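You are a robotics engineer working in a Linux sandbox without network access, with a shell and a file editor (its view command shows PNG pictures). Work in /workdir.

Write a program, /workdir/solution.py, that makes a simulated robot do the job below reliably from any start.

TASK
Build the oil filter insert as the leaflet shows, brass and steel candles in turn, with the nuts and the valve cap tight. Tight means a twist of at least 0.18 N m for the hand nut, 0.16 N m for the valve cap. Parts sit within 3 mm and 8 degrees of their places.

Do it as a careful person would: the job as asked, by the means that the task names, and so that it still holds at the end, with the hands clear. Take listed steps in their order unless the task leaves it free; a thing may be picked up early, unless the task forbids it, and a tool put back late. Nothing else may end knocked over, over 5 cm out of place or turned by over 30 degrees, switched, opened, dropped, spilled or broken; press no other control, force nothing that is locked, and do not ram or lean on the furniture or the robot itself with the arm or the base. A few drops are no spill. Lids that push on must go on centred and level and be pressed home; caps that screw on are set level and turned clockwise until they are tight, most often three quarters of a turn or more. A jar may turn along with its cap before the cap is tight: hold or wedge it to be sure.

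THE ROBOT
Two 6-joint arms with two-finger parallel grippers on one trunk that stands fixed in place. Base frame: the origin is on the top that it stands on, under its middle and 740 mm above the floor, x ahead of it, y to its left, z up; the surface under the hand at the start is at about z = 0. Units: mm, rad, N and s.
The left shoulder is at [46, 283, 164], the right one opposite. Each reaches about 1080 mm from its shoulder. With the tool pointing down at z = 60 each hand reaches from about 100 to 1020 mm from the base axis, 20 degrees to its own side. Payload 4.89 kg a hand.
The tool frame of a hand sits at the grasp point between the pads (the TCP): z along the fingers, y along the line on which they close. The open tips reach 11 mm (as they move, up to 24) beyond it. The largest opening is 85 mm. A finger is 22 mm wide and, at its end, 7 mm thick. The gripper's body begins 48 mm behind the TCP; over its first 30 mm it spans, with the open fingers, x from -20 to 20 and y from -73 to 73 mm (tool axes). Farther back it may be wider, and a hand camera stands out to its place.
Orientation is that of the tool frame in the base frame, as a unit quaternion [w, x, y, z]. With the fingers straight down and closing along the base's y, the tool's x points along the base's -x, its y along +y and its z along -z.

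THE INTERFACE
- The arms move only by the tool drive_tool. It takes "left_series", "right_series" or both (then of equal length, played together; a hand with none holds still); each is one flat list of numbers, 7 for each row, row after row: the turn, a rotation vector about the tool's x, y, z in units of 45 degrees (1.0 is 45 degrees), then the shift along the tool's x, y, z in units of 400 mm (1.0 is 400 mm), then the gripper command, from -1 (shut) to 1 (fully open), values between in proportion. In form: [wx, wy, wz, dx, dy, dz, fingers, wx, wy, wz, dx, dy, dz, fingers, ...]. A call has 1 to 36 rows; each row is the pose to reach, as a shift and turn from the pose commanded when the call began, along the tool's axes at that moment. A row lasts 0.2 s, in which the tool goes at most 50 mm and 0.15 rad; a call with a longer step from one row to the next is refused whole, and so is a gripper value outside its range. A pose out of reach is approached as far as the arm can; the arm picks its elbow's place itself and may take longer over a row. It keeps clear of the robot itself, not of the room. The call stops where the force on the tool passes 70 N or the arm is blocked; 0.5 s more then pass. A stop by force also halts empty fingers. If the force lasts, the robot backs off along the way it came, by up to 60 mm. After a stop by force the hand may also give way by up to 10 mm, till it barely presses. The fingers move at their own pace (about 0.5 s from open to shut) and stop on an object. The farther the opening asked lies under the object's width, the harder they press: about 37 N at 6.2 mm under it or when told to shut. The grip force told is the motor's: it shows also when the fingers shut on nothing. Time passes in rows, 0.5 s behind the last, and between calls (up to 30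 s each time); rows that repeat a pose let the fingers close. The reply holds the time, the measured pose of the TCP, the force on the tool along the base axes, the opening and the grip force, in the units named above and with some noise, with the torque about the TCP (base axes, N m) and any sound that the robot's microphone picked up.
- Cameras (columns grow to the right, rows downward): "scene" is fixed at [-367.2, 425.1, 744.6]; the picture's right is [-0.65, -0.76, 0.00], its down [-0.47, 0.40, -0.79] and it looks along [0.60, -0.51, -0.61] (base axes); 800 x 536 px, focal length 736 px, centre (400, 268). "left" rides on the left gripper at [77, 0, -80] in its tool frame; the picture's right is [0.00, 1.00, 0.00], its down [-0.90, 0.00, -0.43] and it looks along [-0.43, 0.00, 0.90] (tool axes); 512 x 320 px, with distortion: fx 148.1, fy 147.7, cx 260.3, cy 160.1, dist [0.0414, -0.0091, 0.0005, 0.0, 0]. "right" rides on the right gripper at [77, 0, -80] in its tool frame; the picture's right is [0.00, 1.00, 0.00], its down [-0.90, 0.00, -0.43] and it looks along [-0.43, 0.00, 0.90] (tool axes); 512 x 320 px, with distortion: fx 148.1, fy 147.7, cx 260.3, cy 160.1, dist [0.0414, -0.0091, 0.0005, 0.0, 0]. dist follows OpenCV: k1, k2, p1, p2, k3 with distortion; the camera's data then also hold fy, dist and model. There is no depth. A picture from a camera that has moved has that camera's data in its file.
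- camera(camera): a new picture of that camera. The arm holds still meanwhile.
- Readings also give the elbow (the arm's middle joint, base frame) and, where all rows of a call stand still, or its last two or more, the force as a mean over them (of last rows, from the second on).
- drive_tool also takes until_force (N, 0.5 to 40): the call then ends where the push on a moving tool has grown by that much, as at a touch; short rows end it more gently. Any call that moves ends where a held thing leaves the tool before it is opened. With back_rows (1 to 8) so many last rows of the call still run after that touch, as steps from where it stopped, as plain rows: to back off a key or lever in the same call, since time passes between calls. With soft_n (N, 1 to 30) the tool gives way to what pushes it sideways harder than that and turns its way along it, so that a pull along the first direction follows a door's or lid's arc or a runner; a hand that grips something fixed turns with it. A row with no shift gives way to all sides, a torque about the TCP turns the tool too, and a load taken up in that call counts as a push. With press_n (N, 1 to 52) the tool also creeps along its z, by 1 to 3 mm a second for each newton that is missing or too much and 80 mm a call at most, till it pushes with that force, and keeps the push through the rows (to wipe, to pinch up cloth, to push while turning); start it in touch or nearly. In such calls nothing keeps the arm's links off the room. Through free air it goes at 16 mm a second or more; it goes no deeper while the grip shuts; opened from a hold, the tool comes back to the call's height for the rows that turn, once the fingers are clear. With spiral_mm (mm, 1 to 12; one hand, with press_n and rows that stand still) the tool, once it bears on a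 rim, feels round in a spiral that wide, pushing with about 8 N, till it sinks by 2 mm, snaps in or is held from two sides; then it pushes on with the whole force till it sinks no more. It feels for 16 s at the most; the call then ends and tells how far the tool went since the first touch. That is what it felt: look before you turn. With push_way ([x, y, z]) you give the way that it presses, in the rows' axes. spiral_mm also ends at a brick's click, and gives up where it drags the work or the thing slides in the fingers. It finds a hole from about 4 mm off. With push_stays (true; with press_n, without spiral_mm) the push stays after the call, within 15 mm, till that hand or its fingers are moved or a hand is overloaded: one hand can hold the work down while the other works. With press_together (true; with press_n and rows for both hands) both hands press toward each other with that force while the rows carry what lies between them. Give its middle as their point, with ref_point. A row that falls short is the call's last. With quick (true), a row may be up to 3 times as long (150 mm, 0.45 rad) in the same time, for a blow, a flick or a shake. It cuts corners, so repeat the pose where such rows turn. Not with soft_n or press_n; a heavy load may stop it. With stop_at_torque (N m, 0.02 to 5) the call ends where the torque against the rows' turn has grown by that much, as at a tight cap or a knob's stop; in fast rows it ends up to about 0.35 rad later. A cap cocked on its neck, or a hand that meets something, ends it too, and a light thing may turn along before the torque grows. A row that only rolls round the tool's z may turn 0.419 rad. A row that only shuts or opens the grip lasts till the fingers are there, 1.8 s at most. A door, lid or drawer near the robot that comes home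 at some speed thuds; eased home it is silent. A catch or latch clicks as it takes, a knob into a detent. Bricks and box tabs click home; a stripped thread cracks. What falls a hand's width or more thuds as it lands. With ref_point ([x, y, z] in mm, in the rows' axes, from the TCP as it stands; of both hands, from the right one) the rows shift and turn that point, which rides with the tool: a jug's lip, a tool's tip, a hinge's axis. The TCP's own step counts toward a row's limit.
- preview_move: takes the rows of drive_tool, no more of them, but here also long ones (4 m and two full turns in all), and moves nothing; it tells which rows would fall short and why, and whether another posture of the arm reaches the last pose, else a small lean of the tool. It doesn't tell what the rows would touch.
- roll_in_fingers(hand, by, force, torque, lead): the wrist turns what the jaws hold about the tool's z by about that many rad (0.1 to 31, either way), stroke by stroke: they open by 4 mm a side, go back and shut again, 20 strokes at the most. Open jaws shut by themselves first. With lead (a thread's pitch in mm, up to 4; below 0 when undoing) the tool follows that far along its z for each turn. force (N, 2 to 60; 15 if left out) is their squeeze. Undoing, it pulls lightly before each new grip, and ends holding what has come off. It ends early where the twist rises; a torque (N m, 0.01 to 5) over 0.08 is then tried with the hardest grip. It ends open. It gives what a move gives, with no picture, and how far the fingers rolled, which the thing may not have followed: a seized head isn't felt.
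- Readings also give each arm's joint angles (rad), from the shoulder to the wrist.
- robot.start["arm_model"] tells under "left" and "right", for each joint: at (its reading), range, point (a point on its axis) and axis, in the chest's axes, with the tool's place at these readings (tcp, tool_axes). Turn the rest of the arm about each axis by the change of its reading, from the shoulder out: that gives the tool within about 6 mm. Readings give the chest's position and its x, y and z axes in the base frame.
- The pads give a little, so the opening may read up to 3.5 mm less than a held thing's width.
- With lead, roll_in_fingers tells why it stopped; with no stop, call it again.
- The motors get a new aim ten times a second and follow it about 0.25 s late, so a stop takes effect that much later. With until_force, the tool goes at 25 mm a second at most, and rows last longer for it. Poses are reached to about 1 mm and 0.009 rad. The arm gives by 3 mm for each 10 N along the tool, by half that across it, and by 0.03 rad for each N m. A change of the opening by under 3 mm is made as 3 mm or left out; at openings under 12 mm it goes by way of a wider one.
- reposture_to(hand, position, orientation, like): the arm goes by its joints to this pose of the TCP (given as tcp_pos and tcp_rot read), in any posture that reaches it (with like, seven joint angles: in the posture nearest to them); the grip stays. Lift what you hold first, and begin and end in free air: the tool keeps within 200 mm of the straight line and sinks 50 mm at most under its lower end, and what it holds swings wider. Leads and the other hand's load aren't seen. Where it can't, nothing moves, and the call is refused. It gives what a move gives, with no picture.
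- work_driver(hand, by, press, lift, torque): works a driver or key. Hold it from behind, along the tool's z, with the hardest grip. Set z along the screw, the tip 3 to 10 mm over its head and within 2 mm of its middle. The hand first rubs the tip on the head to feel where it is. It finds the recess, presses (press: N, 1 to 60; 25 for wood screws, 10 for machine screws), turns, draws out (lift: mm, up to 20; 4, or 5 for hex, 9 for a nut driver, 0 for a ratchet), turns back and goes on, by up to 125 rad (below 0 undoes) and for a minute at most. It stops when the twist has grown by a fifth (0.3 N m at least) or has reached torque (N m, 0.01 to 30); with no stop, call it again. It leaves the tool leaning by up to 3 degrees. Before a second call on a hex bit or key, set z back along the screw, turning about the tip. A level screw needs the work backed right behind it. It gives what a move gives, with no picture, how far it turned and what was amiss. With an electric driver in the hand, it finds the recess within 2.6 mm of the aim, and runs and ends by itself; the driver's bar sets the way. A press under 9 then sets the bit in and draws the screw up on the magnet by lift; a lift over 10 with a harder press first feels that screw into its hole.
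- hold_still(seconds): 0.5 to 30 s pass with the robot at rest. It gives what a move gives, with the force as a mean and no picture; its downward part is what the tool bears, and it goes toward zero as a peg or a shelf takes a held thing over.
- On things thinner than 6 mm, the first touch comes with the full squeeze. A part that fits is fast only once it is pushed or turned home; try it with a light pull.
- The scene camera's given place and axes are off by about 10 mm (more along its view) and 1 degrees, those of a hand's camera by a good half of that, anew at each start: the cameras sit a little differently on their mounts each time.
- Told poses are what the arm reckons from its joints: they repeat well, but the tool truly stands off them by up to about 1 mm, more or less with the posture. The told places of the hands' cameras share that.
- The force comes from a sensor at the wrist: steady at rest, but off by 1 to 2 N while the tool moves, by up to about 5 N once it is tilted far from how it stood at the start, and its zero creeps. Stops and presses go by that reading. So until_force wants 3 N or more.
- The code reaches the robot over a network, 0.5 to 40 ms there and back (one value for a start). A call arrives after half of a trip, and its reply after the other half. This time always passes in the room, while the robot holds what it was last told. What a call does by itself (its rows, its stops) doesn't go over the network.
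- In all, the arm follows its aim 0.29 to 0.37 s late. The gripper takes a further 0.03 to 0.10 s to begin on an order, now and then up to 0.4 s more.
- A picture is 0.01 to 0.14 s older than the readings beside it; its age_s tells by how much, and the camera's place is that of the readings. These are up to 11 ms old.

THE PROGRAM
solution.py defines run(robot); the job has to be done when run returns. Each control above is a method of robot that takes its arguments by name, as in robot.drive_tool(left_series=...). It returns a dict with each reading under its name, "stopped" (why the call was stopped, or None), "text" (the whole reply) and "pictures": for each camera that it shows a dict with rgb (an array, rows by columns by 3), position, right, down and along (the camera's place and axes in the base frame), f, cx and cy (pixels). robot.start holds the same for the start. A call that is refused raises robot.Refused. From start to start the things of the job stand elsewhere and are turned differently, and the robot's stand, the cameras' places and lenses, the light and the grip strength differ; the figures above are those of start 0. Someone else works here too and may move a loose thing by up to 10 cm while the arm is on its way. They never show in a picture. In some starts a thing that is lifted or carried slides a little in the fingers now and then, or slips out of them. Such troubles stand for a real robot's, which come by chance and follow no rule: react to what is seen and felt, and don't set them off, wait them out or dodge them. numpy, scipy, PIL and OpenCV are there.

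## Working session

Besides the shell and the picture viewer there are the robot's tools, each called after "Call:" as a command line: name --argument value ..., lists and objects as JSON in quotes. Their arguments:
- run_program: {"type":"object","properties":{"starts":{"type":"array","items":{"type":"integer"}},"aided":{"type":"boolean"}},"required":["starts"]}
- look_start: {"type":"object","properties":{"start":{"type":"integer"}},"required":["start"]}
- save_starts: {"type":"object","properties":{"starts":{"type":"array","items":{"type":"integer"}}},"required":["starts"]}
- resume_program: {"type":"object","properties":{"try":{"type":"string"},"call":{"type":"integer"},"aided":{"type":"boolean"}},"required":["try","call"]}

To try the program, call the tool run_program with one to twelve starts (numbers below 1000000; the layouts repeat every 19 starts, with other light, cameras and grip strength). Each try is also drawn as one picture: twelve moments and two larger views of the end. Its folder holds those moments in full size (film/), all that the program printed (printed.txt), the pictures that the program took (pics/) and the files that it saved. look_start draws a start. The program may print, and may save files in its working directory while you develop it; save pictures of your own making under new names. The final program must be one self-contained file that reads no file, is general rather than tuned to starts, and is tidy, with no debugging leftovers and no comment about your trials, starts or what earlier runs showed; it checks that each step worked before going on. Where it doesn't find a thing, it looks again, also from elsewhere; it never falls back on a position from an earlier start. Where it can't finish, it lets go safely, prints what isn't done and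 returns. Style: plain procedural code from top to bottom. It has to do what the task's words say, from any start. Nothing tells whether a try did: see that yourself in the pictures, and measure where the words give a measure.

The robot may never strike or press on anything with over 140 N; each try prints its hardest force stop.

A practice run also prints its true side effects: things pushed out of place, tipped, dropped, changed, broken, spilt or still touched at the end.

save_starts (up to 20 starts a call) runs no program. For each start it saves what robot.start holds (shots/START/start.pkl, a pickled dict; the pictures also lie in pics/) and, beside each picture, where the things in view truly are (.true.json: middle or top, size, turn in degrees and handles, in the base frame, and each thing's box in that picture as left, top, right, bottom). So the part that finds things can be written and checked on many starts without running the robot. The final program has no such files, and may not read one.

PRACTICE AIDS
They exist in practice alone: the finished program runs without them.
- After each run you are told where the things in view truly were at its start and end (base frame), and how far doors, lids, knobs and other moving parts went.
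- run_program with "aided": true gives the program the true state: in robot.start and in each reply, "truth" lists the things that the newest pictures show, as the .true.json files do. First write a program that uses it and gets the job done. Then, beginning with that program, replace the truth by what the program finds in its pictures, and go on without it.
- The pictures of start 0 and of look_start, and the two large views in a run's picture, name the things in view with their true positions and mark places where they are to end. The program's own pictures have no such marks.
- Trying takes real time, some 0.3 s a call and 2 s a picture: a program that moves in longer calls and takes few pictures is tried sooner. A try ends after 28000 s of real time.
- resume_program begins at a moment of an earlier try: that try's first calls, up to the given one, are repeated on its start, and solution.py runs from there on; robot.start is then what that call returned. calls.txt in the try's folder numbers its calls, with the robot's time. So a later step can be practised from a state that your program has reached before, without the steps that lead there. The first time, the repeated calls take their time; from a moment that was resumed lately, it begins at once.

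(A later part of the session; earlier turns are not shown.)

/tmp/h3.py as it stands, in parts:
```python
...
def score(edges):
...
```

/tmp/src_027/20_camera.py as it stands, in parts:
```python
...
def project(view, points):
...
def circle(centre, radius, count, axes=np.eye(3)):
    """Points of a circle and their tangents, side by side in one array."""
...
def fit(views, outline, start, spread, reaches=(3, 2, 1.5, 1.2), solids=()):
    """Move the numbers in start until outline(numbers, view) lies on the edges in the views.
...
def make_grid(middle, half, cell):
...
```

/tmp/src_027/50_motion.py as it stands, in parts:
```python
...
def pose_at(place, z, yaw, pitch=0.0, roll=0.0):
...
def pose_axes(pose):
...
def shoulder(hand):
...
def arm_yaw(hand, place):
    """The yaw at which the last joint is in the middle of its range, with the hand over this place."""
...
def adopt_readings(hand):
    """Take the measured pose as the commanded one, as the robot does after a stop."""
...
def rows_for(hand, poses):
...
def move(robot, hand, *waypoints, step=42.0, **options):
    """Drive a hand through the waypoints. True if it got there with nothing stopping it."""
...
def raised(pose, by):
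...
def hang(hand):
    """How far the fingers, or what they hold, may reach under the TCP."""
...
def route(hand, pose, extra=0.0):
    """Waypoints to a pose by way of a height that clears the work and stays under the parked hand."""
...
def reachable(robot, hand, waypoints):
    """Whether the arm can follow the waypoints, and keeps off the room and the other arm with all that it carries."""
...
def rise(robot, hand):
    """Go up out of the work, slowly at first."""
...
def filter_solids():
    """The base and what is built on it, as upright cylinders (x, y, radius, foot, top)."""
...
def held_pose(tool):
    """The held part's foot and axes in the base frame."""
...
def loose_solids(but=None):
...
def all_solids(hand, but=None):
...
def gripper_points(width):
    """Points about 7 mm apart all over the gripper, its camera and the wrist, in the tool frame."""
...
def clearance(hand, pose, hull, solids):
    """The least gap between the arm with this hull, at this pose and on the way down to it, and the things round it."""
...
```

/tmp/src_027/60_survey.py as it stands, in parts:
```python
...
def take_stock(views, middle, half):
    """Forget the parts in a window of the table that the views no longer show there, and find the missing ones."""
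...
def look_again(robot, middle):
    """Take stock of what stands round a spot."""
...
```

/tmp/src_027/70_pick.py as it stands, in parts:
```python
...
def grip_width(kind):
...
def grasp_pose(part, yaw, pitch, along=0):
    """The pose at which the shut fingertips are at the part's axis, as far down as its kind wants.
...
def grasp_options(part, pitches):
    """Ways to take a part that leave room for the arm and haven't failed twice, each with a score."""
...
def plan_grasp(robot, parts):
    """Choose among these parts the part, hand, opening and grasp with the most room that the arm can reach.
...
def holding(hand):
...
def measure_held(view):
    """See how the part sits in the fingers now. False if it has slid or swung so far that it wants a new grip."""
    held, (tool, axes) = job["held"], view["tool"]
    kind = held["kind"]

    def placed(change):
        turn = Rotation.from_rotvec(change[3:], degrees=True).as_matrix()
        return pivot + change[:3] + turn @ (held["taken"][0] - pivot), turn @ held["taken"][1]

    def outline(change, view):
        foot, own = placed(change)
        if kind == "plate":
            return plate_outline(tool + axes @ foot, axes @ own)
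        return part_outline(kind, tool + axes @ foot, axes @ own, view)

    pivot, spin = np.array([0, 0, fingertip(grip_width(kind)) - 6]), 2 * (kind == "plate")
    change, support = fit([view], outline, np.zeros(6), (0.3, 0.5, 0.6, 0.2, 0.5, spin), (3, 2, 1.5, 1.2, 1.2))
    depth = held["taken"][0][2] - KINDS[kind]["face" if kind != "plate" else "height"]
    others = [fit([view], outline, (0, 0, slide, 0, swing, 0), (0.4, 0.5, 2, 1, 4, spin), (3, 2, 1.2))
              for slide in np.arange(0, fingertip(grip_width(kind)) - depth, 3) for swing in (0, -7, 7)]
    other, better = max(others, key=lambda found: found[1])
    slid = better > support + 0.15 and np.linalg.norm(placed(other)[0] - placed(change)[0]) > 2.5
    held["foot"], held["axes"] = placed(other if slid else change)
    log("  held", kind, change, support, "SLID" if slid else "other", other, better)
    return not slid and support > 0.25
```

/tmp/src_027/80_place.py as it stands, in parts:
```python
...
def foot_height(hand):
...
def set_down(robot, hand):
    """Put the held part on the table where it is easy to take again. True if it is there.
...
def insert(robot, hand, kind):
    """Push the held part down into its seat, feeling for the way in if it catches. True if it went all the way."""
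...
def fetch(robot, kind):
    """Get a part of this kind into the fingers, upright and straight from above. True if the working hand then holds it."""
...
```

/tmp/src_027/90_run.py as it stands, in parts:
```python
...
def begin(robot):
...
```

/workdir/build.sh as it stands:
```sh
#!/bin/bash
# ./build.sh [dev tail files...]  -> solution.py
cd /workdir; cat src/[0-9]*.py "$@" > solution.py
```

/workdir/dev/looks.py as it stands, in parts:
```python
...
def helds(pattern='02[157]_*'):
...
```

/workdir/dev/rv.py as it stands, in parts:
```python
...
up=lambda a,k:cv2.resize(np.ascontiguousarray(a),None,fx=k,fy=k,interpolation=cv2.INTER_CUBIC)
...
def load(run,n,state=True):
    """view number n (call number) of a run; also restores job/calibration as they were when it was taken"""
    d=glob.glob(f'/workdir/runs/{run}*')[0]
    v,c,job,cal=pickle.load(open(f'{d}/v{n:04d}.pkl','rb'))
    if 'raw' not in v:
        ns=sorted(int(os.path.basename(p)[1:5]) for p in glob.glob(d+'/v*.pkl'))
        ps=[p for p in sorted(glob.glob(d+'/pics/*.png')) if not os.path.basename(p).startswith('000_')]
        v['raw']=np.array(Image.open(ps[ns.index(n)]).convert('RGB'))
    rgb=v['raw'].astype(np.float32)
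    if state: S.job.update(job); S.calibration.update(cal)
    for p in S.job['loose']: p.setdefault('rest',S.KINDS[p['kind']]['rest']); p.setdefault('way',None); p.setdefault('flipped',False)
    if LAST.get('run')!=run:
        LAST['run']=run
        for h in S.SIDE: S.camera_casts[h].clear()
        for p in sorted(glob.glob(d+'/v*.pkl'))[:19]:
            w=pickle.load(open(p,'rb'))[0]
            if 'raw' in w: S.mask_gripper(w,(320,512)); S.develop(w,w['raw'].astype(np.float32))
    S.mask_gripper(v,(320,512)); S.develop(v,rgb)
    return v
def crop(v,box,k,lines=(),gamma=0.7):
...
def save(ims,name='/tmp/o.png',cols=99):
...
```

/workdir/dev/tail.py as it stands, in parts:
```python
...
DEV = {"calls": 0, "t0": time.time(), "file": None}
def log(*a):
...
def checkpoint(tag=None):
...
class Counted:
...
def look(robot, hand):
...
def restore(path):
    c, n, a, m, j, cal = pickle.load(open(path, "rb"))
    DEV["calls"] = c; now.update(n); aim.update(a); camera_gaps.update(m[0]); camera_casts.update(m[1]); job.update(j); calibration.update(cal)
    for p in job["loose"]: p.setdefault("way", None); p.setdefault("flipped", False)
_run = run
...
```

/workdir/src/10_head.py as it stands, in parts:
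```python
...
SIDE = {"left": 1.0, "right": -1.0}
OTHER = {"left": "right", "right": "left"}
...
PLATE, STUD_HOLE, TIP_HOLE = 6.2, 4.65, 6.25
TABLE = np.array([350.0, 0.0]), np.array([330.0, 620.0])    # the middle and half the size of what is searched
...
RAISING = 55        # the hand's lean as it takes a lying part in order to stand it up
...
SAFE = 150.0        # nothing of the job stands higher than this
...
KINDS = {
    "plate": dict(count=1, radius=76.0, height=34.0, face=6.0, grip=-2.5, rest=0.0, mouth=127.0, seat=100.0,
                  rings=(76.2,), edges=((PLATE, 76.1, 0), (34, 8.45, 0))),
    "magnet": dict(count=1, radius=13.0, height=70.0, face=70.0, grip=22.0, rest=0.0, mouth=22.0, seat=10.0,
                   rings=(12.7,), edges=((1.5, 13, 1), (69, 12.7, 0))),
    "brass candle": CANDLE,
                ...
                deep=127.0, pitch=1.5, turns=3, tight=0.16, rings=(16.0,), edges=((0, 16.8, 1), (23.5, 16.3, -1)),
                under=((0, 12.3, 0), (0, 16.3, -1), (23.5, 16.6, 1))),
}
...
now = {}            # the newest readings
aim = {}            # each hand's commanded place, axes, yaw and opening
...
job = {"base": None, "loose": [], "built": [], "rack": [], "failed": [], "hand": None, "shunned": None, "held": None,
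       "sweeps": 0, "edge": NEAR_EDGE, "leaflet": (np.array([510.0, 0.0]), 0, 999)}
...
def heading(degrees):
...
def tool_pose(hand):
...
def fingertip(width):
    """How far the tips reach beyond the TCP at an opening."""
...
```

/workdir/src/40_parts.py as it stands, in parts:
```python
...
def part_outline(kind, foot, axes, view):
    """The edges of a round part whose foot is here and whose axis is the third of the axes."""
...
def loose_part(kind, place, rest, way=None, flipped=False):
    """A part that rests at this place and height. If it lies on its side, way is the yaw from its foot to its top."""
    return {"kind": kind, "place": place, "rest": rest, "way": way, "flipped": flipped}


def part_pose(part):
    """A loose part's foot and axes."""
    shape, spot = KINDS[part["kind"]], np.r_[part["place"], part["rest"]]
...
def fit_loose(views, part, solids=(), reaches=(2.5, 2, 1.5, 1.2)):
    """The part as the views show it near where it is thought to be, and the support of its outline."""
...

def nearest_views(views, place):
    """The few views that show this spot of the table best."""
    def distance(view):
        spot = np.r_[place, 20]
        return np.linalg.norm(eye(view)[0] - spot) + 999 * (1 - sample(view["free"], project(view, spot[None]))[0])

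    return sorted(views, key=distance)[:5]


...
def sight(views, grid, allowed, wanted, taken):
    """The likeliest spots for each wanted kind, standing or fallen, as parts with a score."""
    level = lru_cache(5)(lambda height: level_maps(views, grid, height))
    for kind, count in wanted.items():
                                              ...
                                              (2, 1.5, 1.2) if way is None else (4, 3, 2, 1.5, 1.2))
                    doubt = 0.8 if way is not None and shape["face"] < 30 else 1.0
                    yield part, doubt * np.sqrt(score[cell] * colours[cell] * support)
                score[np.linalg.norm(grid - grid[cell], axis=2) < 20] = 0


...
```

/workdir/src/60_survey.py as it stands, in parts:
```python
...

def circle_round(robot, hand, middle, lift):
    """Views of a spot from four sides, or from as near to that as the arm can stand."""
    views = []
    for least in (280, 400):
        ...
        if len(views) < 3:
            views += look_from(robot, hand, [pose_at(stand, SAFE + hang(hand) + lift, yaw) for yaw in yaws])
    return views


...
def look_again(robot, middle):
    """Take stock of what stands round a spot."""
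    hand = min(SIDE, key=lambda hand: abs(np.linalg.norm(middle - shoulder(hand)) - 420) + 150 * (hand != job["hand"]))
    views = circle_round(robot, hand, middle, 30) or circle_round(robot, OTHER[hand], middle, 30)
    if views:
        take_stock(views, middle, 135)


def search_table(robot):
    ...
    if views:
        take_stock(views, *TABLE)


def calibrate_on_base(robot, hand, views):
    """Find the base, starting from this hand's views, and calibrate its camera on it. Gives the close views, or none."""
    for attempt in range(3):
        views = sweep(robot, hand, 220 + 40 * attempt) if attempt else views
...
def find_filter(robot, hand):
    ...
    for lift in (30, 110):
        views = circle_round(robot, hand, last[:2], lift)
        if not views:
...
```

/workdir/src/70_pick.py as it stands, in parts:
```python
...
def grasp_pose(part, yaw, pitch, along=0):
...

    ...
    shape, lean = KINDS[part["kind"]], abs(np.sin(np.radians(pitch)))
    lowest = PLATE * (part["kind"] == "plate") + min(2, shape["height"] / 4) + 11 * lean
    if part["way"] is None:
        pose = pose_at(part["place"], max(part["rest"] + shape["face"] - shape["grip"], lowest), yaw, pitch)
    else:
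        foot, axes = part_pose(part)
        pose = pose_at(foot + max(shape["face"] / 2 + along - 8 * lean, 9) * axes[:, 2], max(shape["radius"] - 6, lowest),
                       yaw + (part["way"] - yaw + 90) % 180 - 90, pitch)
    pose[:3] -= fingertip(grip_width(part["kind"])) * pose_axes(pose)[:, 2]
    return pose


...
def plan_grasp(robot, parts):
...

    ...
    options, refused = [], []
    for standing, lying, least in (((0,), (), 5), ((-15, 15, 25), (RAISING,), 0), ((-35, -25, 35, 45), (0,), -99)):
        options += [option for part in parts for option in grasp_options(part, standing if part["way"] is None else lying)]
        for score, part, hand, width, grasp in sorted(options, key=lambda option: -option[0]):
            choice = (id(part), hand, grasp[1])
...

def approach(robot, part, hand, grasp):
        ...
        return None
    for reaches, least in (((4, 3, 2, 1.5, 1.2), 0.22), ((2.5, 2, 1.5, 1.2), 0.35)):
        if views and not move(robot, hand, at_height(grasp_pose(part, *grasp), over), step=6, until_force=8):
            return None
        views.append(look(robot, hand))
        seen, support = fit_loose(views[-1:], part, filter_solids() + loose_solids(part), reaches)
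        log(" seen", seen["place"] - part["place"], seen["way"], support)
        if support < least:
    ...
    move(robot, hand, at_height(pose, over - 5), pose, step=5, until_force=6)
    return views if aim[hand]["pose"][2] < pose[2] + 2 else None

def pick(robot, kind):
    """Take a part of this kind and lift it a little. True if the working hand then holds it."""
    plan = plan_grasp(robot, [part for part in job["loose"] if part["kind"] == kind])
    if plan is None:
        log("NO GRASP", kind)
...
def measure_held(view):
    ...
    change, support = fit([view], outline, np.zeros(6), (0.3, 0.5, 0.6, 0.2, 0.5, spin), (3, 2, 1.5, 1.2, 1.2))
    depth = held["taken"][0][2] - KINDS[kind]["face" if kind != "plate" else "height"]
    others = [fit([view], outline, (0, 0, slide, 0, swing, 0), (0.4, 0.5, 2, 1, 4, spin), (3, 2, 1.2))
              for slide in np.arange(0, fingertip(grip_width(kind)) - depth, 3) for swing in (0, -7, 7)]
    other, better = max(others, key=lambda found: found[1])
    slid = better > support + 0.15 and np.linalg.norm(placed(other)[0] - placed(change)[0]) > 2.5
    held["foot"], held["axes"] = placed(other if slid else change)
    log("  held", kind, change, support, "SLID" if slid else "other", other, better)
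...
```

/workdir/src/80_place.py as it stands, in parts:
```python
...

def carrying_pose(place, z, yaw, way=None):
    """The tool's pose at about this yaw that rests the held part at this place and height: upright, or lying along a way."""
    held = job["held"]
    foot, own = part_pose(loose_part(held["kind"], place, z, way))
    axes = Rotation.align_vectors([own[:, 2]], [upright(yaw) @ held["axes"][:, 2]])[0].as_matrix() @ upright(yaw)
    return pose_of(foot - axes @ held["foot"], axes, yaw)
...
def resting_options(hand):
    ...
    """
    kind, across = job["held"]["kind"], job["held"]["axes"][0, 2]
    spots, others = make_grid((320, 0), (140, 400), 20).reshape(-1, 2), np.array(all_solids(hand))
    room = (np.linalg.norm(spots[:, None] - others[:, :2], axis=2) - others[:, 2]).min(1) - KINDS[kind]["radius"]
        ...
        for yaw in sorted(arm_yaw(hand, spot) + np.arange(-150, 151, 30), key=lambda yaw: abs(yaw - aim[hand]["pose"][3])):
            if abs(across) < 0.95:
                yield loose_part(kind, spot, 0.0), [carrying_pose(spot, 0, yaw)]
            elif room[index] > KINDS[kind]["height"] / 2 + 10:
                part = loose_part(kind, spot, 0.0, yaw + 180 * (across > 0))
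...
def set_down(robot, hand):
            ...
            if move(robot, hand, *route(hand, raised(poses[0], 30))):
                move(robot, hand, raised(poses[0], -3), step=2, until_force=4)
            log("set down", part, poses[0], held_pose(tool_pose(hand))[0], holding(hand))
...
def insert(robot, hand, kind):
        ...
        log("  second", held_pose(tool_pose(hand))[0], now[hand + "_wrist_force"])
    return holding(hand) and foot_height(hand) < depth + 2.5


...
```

```bash
cd /workdir; python3 - <<'E'
def sub(p, *pairs):
    s=open(p).read()
    for a,b in pairs:
        assert s.count(a)==1,(p,a,s.count(a))
        s=s.replace(a,b)
    open(p,'w').write(s)

sub('src/10_head.py',('under=((0, 12.3, 0), (0, 16.3, -1), (23.5, 16.6, 1))','under=((0, 12.6, 0), (0, 16.3, -1), (23.5, 16.6, 1))'))
sub('src/40_parts.py',
('''    """A part that rests at this place and height. If it lies on its side, way is the yaw from its foot to its top."""
    return {"kind": kind, "place": place, "rest": rest, "way": way, "flipped": flipped}''',
'''    """A part that rests at this place and height. If it lies on its side, way is the yaw from its foot to its top.

    Which way up a short part is can be told only from close by; till then it is in doubt.
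    """
    doubt = 10 < KINDS[kind]["height"] < 30 and rest == 0
    return {"kind": kind, "place": place, "rest": rest, "way": way, "flipped": flipped, "doubt": doubt}'''),
('''def nearest_views(views, place):''','''def fit_attitude(views, part, solids):
    """The part standing, upside down or lying, whichever suits these close views best."""
    kind, place, reaches = part["kind"], part["place"], (4, 3, 2, 1.5, 1.2)
    ways = [None, *range(0, 360, 20)]
    fits = [fit_loose(views, loose_part(kind, place, 0.0, way), solids, reaches) for way in ways]
    if "under" in KINDS[kind]:
        flipped, support = fit_loose(views, loose_part(kind, place, 0.0, None, True), solids, reaches)
        ring = fit(views, lambda at, view: (circle(at, KINDS[kind]["under"][0][1], 36), np.ones(36)),
                   part_pose(flipped)[0], (0.4, 0.4, 0.4), (1.5, 1.2), solids)[1]
        log("  attitude", kind, "stand", fits[0][1], "flip", support, "ring", ring)
        if ring > 0.35:
            fits[0] = flipped, support
    log("  attitude", kind, [(p["way"] if p["way"] is None else round(p["way"]), round(s, 2)) for p, s in [fits[0]] + sorted(fits[1:], key=lambda f: -f[1])[:4]])
    return max(fits, key=lambda found: found[1])[0]


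def nearest_views(views, place):'''),
('''                    doubt = 0.8 if way is not None and shape["face"] < 30 else 1.0
                    yield part, doubt * np.sqrt(score[cell] * colours[cell] * support)''',
'''                    yield part, (0.8 if way is not None and part["doubt"] else 1) * np.sqrt(score[cell] * colours[cell] * support)'''))

sub('src/60_survey.py',
('''def circle_round(robot, hand, middle, lift):
    """Views of a spot from four sides, or from as near to that as the arm can stand."""
''','''def clear_pose(hand, pose):
    """The pose, raised as far as it takes to keep the hand off the things on the table."""
    hull, solids = gripper_points(aim[hand]["width"]), all_solids(hand)
    while pose[2] < SAFE + 25 and clearance(hand, pose, hull, solids) < 10:
        pose = raised(pose, 15)
    return pose


def circle_round(robot, hand, middle, z):
    """Views of a spot from four sides at this height, or from as near to that as the arm can stand."""
'''),
('''[pose_at(stand, SAFE + hang(hand) + lift, yaw) for yaw in yaws])
    return views
''','''[clear_pose(hand, pose_at(stand, z, yaw)) for yaw in yaws])
    return views


def views_round(robot, middle, z):
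    """Views of a spot from the hand that suits it best."""
    hand = min(SIDE, key=lambda hand: abs(np.linalg.norm(middle - shoulder(hand)) - 420) + 150 * (hand != job["hand"]))
    return circle_round(robot, hand, middle, z) or circle_round(robot, OTHER[hand], middle, z)


def inspect(robot, part):
    """Find out from close by which way up a part is."""
    views = views_round(robot, part["place"], 2 * KINDS[part["kind"]]["radius"] + 38)
    if views:
        part.update(fit_attitude(views, part, filter_solids() + loose_solids(part)))
    part["doubt"] = False
    log("inspected", part)
'''),
('''    hand = min(SIDE, key=lambda hand: abs(np.linalg.norm(middle - shoulder(hand)) - 420) + 150 * (hand != job["hand"]))
    views = circle_round(robot, hand, middle, 30) or circle_round(robot, OTHER[hand], middle, 30)
''','''    views = views_round(robot, middle, SAFE + 55)
'''),
('''    take_stock(views, *TABLE)
    return True
''','''    take_stock(views, *TABLE)
    # The parts are laid out the right way up.
    for part in job["loose"]:
        part["doubt"] &= part["way"] is not None
    return True
'''),
('''circle_round(robot, hand, last[:2], lift)''','''circle_round(robot, hand, last[:2], SAFE + hang(hand) + lift)'''))

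sub('src/70_pick.py',
('''    lowest = PLATE * (part["kind"] == "plate") + min(2, shape["height"] / 4) + 11 * lean
    if part["way"] is None:
        pose = pose_at(part["place"], max(part["rest"] + shape["face"] - shape["grip"], lowest), yaw, pitch)
    else:
        foot, axes = part_pose(part)
        pose = pose_at(foot + max(shape["face"] / 2 + along - 8 * lean, 9) * axes[:, 2], max(shape["radius"] - 6, lowest),
                       yaw + (part["way"] - yaw + 90) % 180 - 90, pitch)
    pose[:3] -= fingertip(grip_width(part["kind"])) * pose_axes(pose)[:, 2]
    return pose
''','''    floor, corner = PLATE * (part["kind"] == "plate") + min(2, shape["height"] - 5), 0
    if part["way"] is None:
        # Leaning pads reach down a low part with their lower corner.
        z = part["rest"] + shape["face"] - shape["grip"] - 3 * part["flipped"]
        corner = np.clip(11 - (z - floor) / lean, 0, 8) if pitch else 0
        pose = pose_at(part["place"], max(z, floor + (11 - corner) * lean), yaw, pitch)
    else:
        foot, axes = part_pose(part)
        pose = pose_at(foot + max(shape["face"] / 2 + along - 8 * lean, 7.5) * axes[:, 2],
                       max(shape["radius"] - 6, floor + 11 * lean), yaw + (part["way"] - yaw + 90) % 180 - 90, pitch)
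    pose[:3] -= pose_axes(pose) @ (-np.sign(pitch) * corner, 0, fingertip(grip_width(part["kind"])))
    return pose
'''),
('''    for standing, lying, least in (((0,), (), 5), ((-15, 15, 25), (RAISING,), 0), ((-35, -25, 35, 45), (0,), -99)):
        options += [option for part in parts for option in grasp_options(part, standing if part["way"] is None else lying)]
''','''    for standing, fallen, least in (((0,), (), 5), ((-15, 15, 25), (RAISING,), 0), ((-35, -25, 35, 45), (0,), -99)):
        for part in parts:
            options += grasp_options(part, standing if part["way"] is None and not part["flipped"] else fallen)
'''),
('''    for reaches, least in (((4, 3, 2, 1.5, 1.2), 0.22), ((2.5, 2, 1.5, 1.2), 0.35)):
''','''    for least in (0.22, 0.35):
'''),
('''        seen, support = fit_loose(views[-1:], part, filter_solids() + loose_solids(part), reaches)
''','''        seen, support = max((fit_loose(views[-1:], part, filter_solids() + loose_solids(part), (4, 3, 2, 1.5, 1.2)[first:])
                             for first in (0, 2)), key=lambda found: found[1])
'''),
('''< pose[2] + 2 else None''','''< pose[2] + 3 else None'''),
('''    plan = plan_grasp(robot, [part for part in job["loose"] if part["kind"] == kind])
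''','''    parts = [part for part in job["loose"] if part["kind"] == kind]
    for part in parts:
        if part["doubt"]:
            inspect(robot, part)
    plan = plan_grasp(robot, parts)
'''),
('''    depth = held["taken"][0][2] - KINDS[kind]["face" if kind != "plate" else "height"]
    others = [fit([view], outline, (0, 0, slide, 0, swing, 0), (0.4, 0.5, 2, 1, 4, spin), (3, 2, 1.2))
              for slide in np.arange(0, fingertip(grip_width(kind)) - depth, 3) for swing in (0, -7, 7)]
    other, better = max(others, key=lambda found: found[1])
    slid = better > support + 0.15 and np.linalg.norm(placed(other)[0] - placed(change)[0]) > 2.5
''','''    # A part that is still held has slid by less than the pads overlapped it.
    most = fingertip(grip_width(kind)) - held["taken"][0][2] + KINDS[kind]["face" if kind != "plate" else "height"] - 1
    near, far = [(change, support)], [(change, 0)]
    for slide, swing in product(np.arange(0, most, 3), (0, -7, 7)):
        found = fit([view], outline, (0, 0, slide, 0, swing, 0), (0.4, 0.5, 2, 1, 4, spin), (3, 2, 1.2))
        if found[0][2] < most:
            (far if np.linalg.norm(placed(found[0])[0] - placed(change)[0]) > 2.5 else near).append(found)
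    (other, better), support = max(far, key=lambda found: found[1]), max(found[1] for found in near)
    slid = better > support + 0.15
'''))

sub('src/80_place.py',
('''def carrying_pose(place, z, yaw, way=None):
    """The tool's pose at about this yaw that rests the held part at this place and height: upright, or lying along a way."""
    held = job["held"]
    foot, own = part_pose(loose_part(held["kind"], place, z, way))
''','''def carrying_pose(place, z, yaw, way=None, flipped=False):
    """The tool's pose at about this yaw that rests the held part at this place and height, upright unless told otherwise."""
    held = job["held"]
    foot, own = part_pose(loose_part(held["kind"], place, z, way, flipped))
'''),
('''    kind, across = job["held"]["kind"], job["held"]["axes"][0, 2]
''','''    kind, (across, _, down) = job["held"]["kind"], job["held"]["axes"][:, 2]
'''),
('''            if abs(across) < 0.95:
                yield loose_part(kind, spot, 0.0), [carrying_pose(spot, 0, yaw)]
''','''            if abs(down) > 0.65:
                yield loose_part(kind, spot, 0.0, None, down > 0), [carrying_pose(spot, 0, yaw, None, down > 0)]
'''),
('''raised(poses[0], -3), step=2''','''raised(poses[0], -15), step=2'''),
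('''    return holding(hand) and foot_height(hand) < depth + 2.5
''','''    # A washer that catches on its stud slides on by itself once it is let go.
    return holding(hand) and foot_height(hand) < depth + (13 if kind == "washer" else 2.5)
'''))
sub('dev/tail.py',('''p.setdefault("flipped", False)''','''p.setdefault("flipped", False); p.setdefault("doubt", False)'''))
sub('dev/rv.py',("p.setdefault('flipped',False)","p.setdefault('flipped',False); p.setdefault('doubt',False)"))
E
./build.sh dev/tail.py
cat > /tmp/t.py <<'E'
import sys; sys.path.insert(0,'/workdir/dev')
from looks import *
# lower corner check
for k,fl,p in (('washer',False,15),('washer',False,-15),('poppet',True,55),('nut',False,35),('cap',True,55),('washer',False,0),('plate',False,15)):
    part=S.loose_part(k,np.zeros(2),0.0,None,fl); pose=S.grasp_pose(part,0,p); ax=S.pose_axes(pose); tip=pose[:3]+ax[:,2]*S.fingertip(S.grip_width(k))
    print(k,p,tip+11*ax[:,0],tip-11*ax[:,0])
LOG=[]; S.log=lambda *a: LOG.append(a)
import collections
st=collections.defaultdict(list)
for run,c,k,s,f,b in helds():
    v=load(run,c); LOG.clear(); ok=S.measure_held(v); a=LOG[-1]
    st[k].append((a[3],a[6]-a[3]))
    if not ok or f=='SLID': print(run,c,k,f,'->',ok,a[2:])
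for k,x in st.items(): x=np.array(x); print(k,np.percentile(x[:,0],[0,5,50]),np.sort(x[:,1])[-5:])
E
time python3 /tmp/t.py
```

```text
washer 15 [-18.35   0.     4.69] [ 2.9  0.  -1. ]
washer -15 [-2.9  0.  -1. ] [18.35  0.    4.69]
poppet 55 [-9.82  0.   20.02] [2.8 0.  2. ]
nut 35 [-15.56   0.    14.62] [2.46 0.   2.  ]
cap 55 [-10.52   0.    20.02] [2.1 0.  2. ]
washer 0 [-11.   0.  -1.] [11.  0. -1.]
plate 15 [-18.35   0.    13.89] [2.9 0.  8.2]
021_start20 107 brass candle SLID -> False (array([ 0.26,  0.83,  0.37, -0.09,  0.67,  0.  ]), np.float64(0.556384702863177), 'SLID', array([ 0.08,  0.64, 16.04, -1.12,  0.15,  0.  ]), np.float64(0.9741333863048842))
021_start20 128 brass candle SLID -> False (array([ 0.25, -0.01,  0.12,  0.02,  1.06,  0.  ]), np.float64(0.7159742443676453), 'SLID', array([ 0.49, -0.23,  4.34, -0.11, -0.61,  0.  ]), np.float64(0.9533532831790673))
021_start20 345 plate other -> False (array([ 0.13,  0.45,  0.83,  0.01, -0.52, -1.09]), np.float64(0.2104129036790446), 'other', array([ 0.07,  0.43,  4.66,  0.75, -7.8 , -1.91]), np.float64(0.17023209171678552))
021_start25 616 spring SLID -> False (array([-0.25,  0.14, -0.84, -0.  , -0.06,  0.  ]), np.float64(0.37971327142121175), 'SLID', array([ -0.01,   0.29,   1.8 ,  -0.02, -10.4 ,   0.  ]), np.float64(0.5857977654884405))
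027_start40 279 spacer SLID -> False (array([-0.04,  0.23,  0.05,  0.01, -0.1 ,  0.  ]), np.float64(0.391227042423811), 'SLID', array([ 0.04,  0.16, 20.3 ,  0.23, -0.31,  0.  ]), np.float64(0.6995836303092503))
027_start41 568 poppet SLID -> True (array([-0.11, -0.05, -0.29, -0.  ,  0.02,  0.  ]), np.float64(0.8285442157225176), 'other', array([-0.11, -0.05, -0.29, -0.  ,  0.02,  0.  ]), 0)
027_start41 629 poppet SLID -> True (array([ 0.12,  0.18,  0.35, -0.  ,  0.05,  0.  ]), np.float64(0.4074189446189187), 'other', array([-0.01,  0.09,  2.16, -0.08, -6.43,  0.  ]), np.float64(0.28))
027_start56 223 spacer SLID -> False (array([ 0.25,  0.42,  0.7 , -0.02,  0.07,  0.  ]), np.float64(0.4854162691854963), 'SLID', array([ 0.35,  0.38, 19.72, -0.39,  0.07,  0.  ]), np.float64(0.9445356873149423))
magnet [0.46 0.57 0.7 ] [0.03 0.04 0.06 0.06 0.06]
brass candle [0.56 0.82 0.91] [-0.04 -0.03  0.03  0.24  0.42]
steel candle [0.65 0.75 0.87] [-0.08 -0.08 -0.08 -0.06 -0.02]
spacer [0.39 0.66 0.86] [0.04 0.05 0.08 0.31 0.46]
plate [0.21 0.79 0.91] [-0.34 -0.34 -0.33 -0.33 -0.04]
washer [0.33 0.6  0.75] [-0.58 -0.46 -0.37 -0.33 -0.22]
nut [0.49 0.51 0.6 ] [-0.07 -0.07 -0.07 -0.04  0.06]
poppet [0.3  0.43 0.87] [-0.72 -0.61 -0.41 -0.13  0.07]
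spring [0.38 0.47 0.68] [-0.01 -0.    0.04  0.13  0.21]
cap [0.81 0.84 0.93] [-0.29 -0.29 -0.25 -0.2  -0.2 ]
real	1m35.631s
user	1m31.595s
sys	0m2.596s
```

```bash
cd /workdir; cat > /tmp/h2.py <<'E'
import sys; sys.path.insert(0,'/workdir/dev')
from looks import *
S.log=lambda *a: None
ims=[]
hs=[h for h in helds() if h[2]=='spring']; hs.sort(key=lambda h:h[3])
for run,c,*r in hs[:6]:
    v=load(run,c); h=S.job['held']; tool,axes=v['tool']; print(run,c,r)
    foot,own=h['taken']
    line,w=S.part_outline('spring',tool+axes@foot,axes@own,v)
    p=S.project(v,line[:,:3]).mean(0).astype(int)
    box=(p[0]-24,p[1]-24,p[0]+24,p[1]+24)
    ims.append(crop(v,box,7)); ims.append(crop(v,box,7,[(line[w>0],(255,0,0))]))
save(ims,cols=4)
E
python3 /tmp/h2.py
```

```text
021_start25 616 ['spring', 0.36, 'SLID', 0.59]
025_start35 590 ['spring', 0.42, 'other', 0.48]
021_start30 645 ['spring', 0.47, 'other', 0.6]
027_start51 711 ['spring', 0.56, 'other', 0.61]
027_start47 659 ['spring', 0.57, 'other', 0.6]
027_start38 622 ['spring', 0.59, 'other', 0.63]
```

View /tmp/o.png

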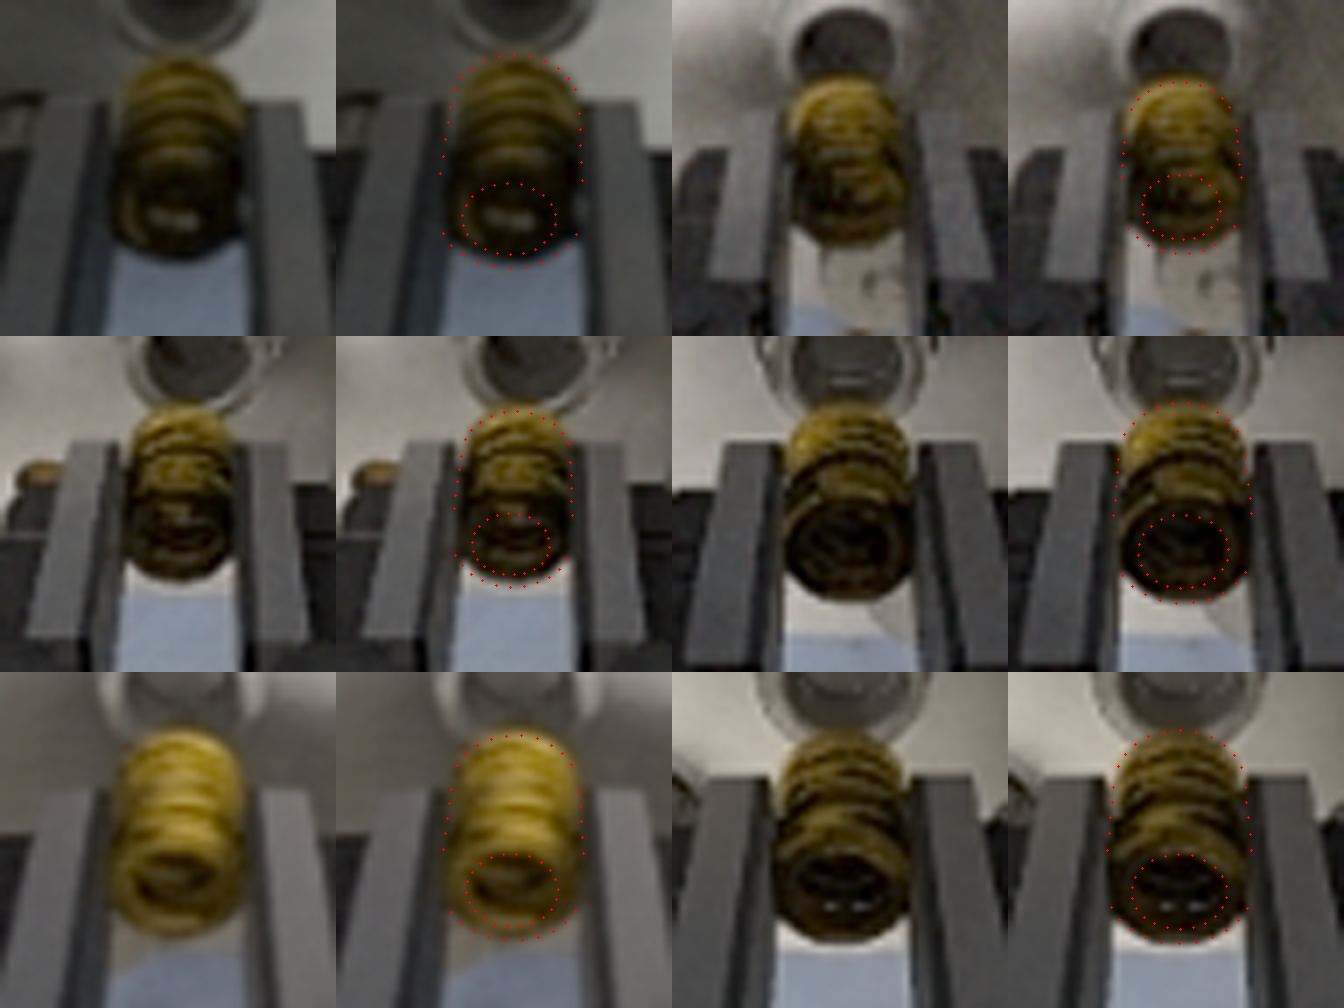

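```bash
cd /workdir; python3 - <<'E'
p='src/70_pick.py'; s=open(p).read()
a='''    for slide, swing in product(np.arange(0, most, 3), (0, -7, 7)):
        found = fit([view], outline, (0, 0, slide, 0, swing, 0), (0.4, 0.5, 2, 1, 4, spin), (3, 2, 1.2))
'''
b='''    for slide, swing in product(np.arange(0, most, 3), (0, -7, 7) if long else (0,)):
        found = fit([view], outline, (0, 0, slide, 0, swing, 0), (0.4, 0.5, 2, 1, 4 if long else 0.5, spin), (3, 2, 1.2))
'''
assert a in s
s=s.replace(a,b).replace('''    kind = held["kind"]

    def placed''','''    kind, long = held["kind"], KINDS[held["kind"]]["height"] > 30

    def placed''')
open(p,'w').write(s)
E
cat dev/truth.py; python3 -c "
import json,glob
f=sorted(glob.glob('/workdir/shots/*/pics/*scene*.true.json'))[0]; d=json.load(open(f)); print(f); print(json.dumps(d)[:1500])"; tail -5 runs/027_start41/printed.txt | cut -c1-600
```

```text
import json
def truth(s):
    T={}
    for c in ['scene','left','right']:
        for t in json.load(open(f'/workdir/shots/{s%19}/pics/000_{c}.true.json'))['things']: T[(t['name'],tuple(t['centre']))]=t
    return list(T.values())
/workdir/shots/0/pics/000_scene.true.json
{"time_s": 0.0, "things": [{"name": "filter base", "centre": [309.0, -119.0, 63.0], "size": [150.0, 152.0, 127.0], "yaw": -96.0, "tilt": 0, "foot_top_z": [0.0, 127.0], "box": [349, 227, 448, 345]}, {"name": "magnet core", "centre": [448.0, -292.0, 35.0], "size": [26.0, 26.0, 70.0], "yaw": 142.0, "tilt": 0, "foot_top_z": [0.0, 70.0], "box": [415, 193, 430, 234]}, {"name": "brass filter candle", "centre": [232.0, 3.0, 50.0], "size": [22.0, 22.0, 99.0], "yaw": -91.0, "tilt": 0, "foot_top_z": [0.0, 99.0], "box": [357, 324, 376, 383]}, {"name": "steel filter candle", "centre": [307.0, -290.0, 50.0], "size": [22.0,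 22.0, 99.0], "yaw": -99.0, "tilt": 0, "foot_top_z": [0.0, 99.0], "box": [471, 217, 487, 271]}, {"name": "brass filter candle", "centre": [312.0, 20.0, 50.0], "size": [22.0, 22.0, 99.0], "yaw": -65.0, "tilt": 0, "foot_top_z": [0.0, 99.0], "box": [311, 301, 332, 358]}, {"name": "steel filter candle", "centre": [244.0, -238.0, 50.0], "size": [22.0, 22.0, 99.0], "yaw": -105.0, "tilt": 0, "foot_top_z": [0.0, 99.0], "box": [476, 247, 493, 303]}, {"name": "brass filter candle", "centre": [401.0, -8.0, 50.0], "size": [22.0, 22.0, 99.0], "yaw": -94.0, "tilt": 0, "foot_top_z": [0.0, 99.0], "box": [292, 263, 312, 319]}, {"name": "steel filter candle", "centre": [378.0, -308.0, 50.0], "size": [22.0, 22.0, 99.0], "yaw": -68.0, "tilt": 0, "foot_top_z": [0.0, 99.0], "box": [449, 195, 464, 248]}, {"name": "spacer tube", "centre": [508.0, -26.0, 39.0], "size": [18.0, 18.0, 78.0], "yaw": 
Not done: a poppet could not be fitted. Not in place: poppet, spring, cap.
```

```bash
cd /workdir; cat > dev/drops.py <<'E'
NAMES = {"poppet": "poppet", "cap": "cap", "spring": "spring", "nut": "nut", "washer": "washer", "magnet": "magnet", "spacer": "spacer", "brass candle": "brass", "steel candle": "steel", "plate": "plate"}
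def true_of(robot, kind, near):
    r = robot.camera(camera=job["hand"])
    tr = r.get("truth") or []
    if isinstance(tr, dict): tr = tr.get("things", [])
    ts = sorted([t for t in tr if NAMES[kind] in t["name"]], key=lambda t: np.linalg.norm(np.array(t["centre"][:2]) - near))
    return {k: ts[0][k] for k in ("centre", "tilt", "yaw")} if ts else None
_inspect = inspect
def inspect(robot, part):
    _inspect(robot, part)
    log("TRUTH inspected", true_of(robot, part["kind"], part["place"]))
def drop(robot, rng):
    hand = job["hand"]
    spots, others = make_grid((340, 0), (160, 420), 20).reshape(-1, 2), np.array(all_solids(hand))
    room = (np.linalg.norm(spots[:, None] - others[:, :2], axis=2) - others[:, 2]).min(1)
    d = np.linalg.norm(spots - shoulder(hand), axis=1)
    score = np.minimum(room, 140) - 500 * ((d < 300) | (d > 650)) + 30 * rng.random(len(d))
    for i in np.argsort(-score)[:30]:
        spot, h = spots[i], heading(rng.uniform(0, 360))
        z = SAFE + hang(hand)
        a = pose_at(spot - 90 * h, z, arm_yaw(hand, spot))
        if reachable(robot, hand, route(hand, a) + [pose_at(spot + 40 * h, z, a[3])]) and move(robot, hand, *route(hand, a)): break
    rows = np.array(rows_for(hand, [pose_at(spot + k * h, z, a[3]) for k in (-60, -20, 20, 40, 40, 40)])[hand + "_series"]).reshape(-1, 7)
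    rows[rng.integers(0, 3):, 6] = 0.3
    now.update(robot.drive_tool(**{hand + "_series": rows.ravel().tolist()})); adopt_readings(hand)
    aim[hand]["width"] = 55.4
    kind = job["held"]["kind"]; job["held"] = None
    log("DROP", kind, spot, true_of(robot, kind, spot))
    look_again(robot, aim[hand]["pose"][:2])
def run(robot):
    robot = Counted(robot); begin(robot); checkpoint("0")
    rng = np.random.default_rng(int(abs(job["base"][0]) * 1000))
    good = []
    for kind in PLAN:
        try:
            if not any(fetch(robot, kind) for _ in range(4)):
                log("RESULT", kind, "no first pick"); continue
            # keep only the dropped one as a candidate
            rest = [p for p in job["loose"] if p["kind"] == kind]
            drop(robot, rng); c0 = DEV["calls"]
            for p in rest: p["kind0"] = kind
            global plan_grasp
            pg = plan_grasp
            plan_grasp = lambda robot, parts: pg(robot, [p for p in parts if "kind0" not in p] or parts)
            ok = any(fetch(robot, kind) for _ in range(5))
            plan_grasp = pg
            for p in rest: p.pop("kind0")
            if ok:
                rise(robot, job["hand"]); m = measure_held(look(robot, job["hand"]))
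                t = true_of(robot, kind, aim[job["hand"]]["pose"][:2])
                log("RESULT", kind, "held", m, t, "believed", held_pose(tool_pose(job["hand"]))[0], "calls", DEV["calls"] - c0)
                good.append(t and t["tilt"]); set_down(robot, job["hand"])
                if job["loose"] and job["loose"][-1]["kind"] == kind and t and t["tilt"] < 10: job["loose"][-1]["doubt"] = False
            else:
                log("RESULT", kind, "FAILED"); good.append("X")
            checkpoint("d%d" % len(good))
        except Exception:
            log("CRASH", traceback.format_exc()); break
    print(good)
PLAN = ["poppet", "cap", "washer", "spring", "poppet", "cap", "nut", "washer", "poppet"]
E
./build.sh dev/tail.py dev/drops.py; python3 -c "import solution"; rm -rf runs/008_* runs/00[2-79]_*; df -h /workdir | tail -1
```

```text
/dev/vda        252G  4.3G   77G   6% /
```

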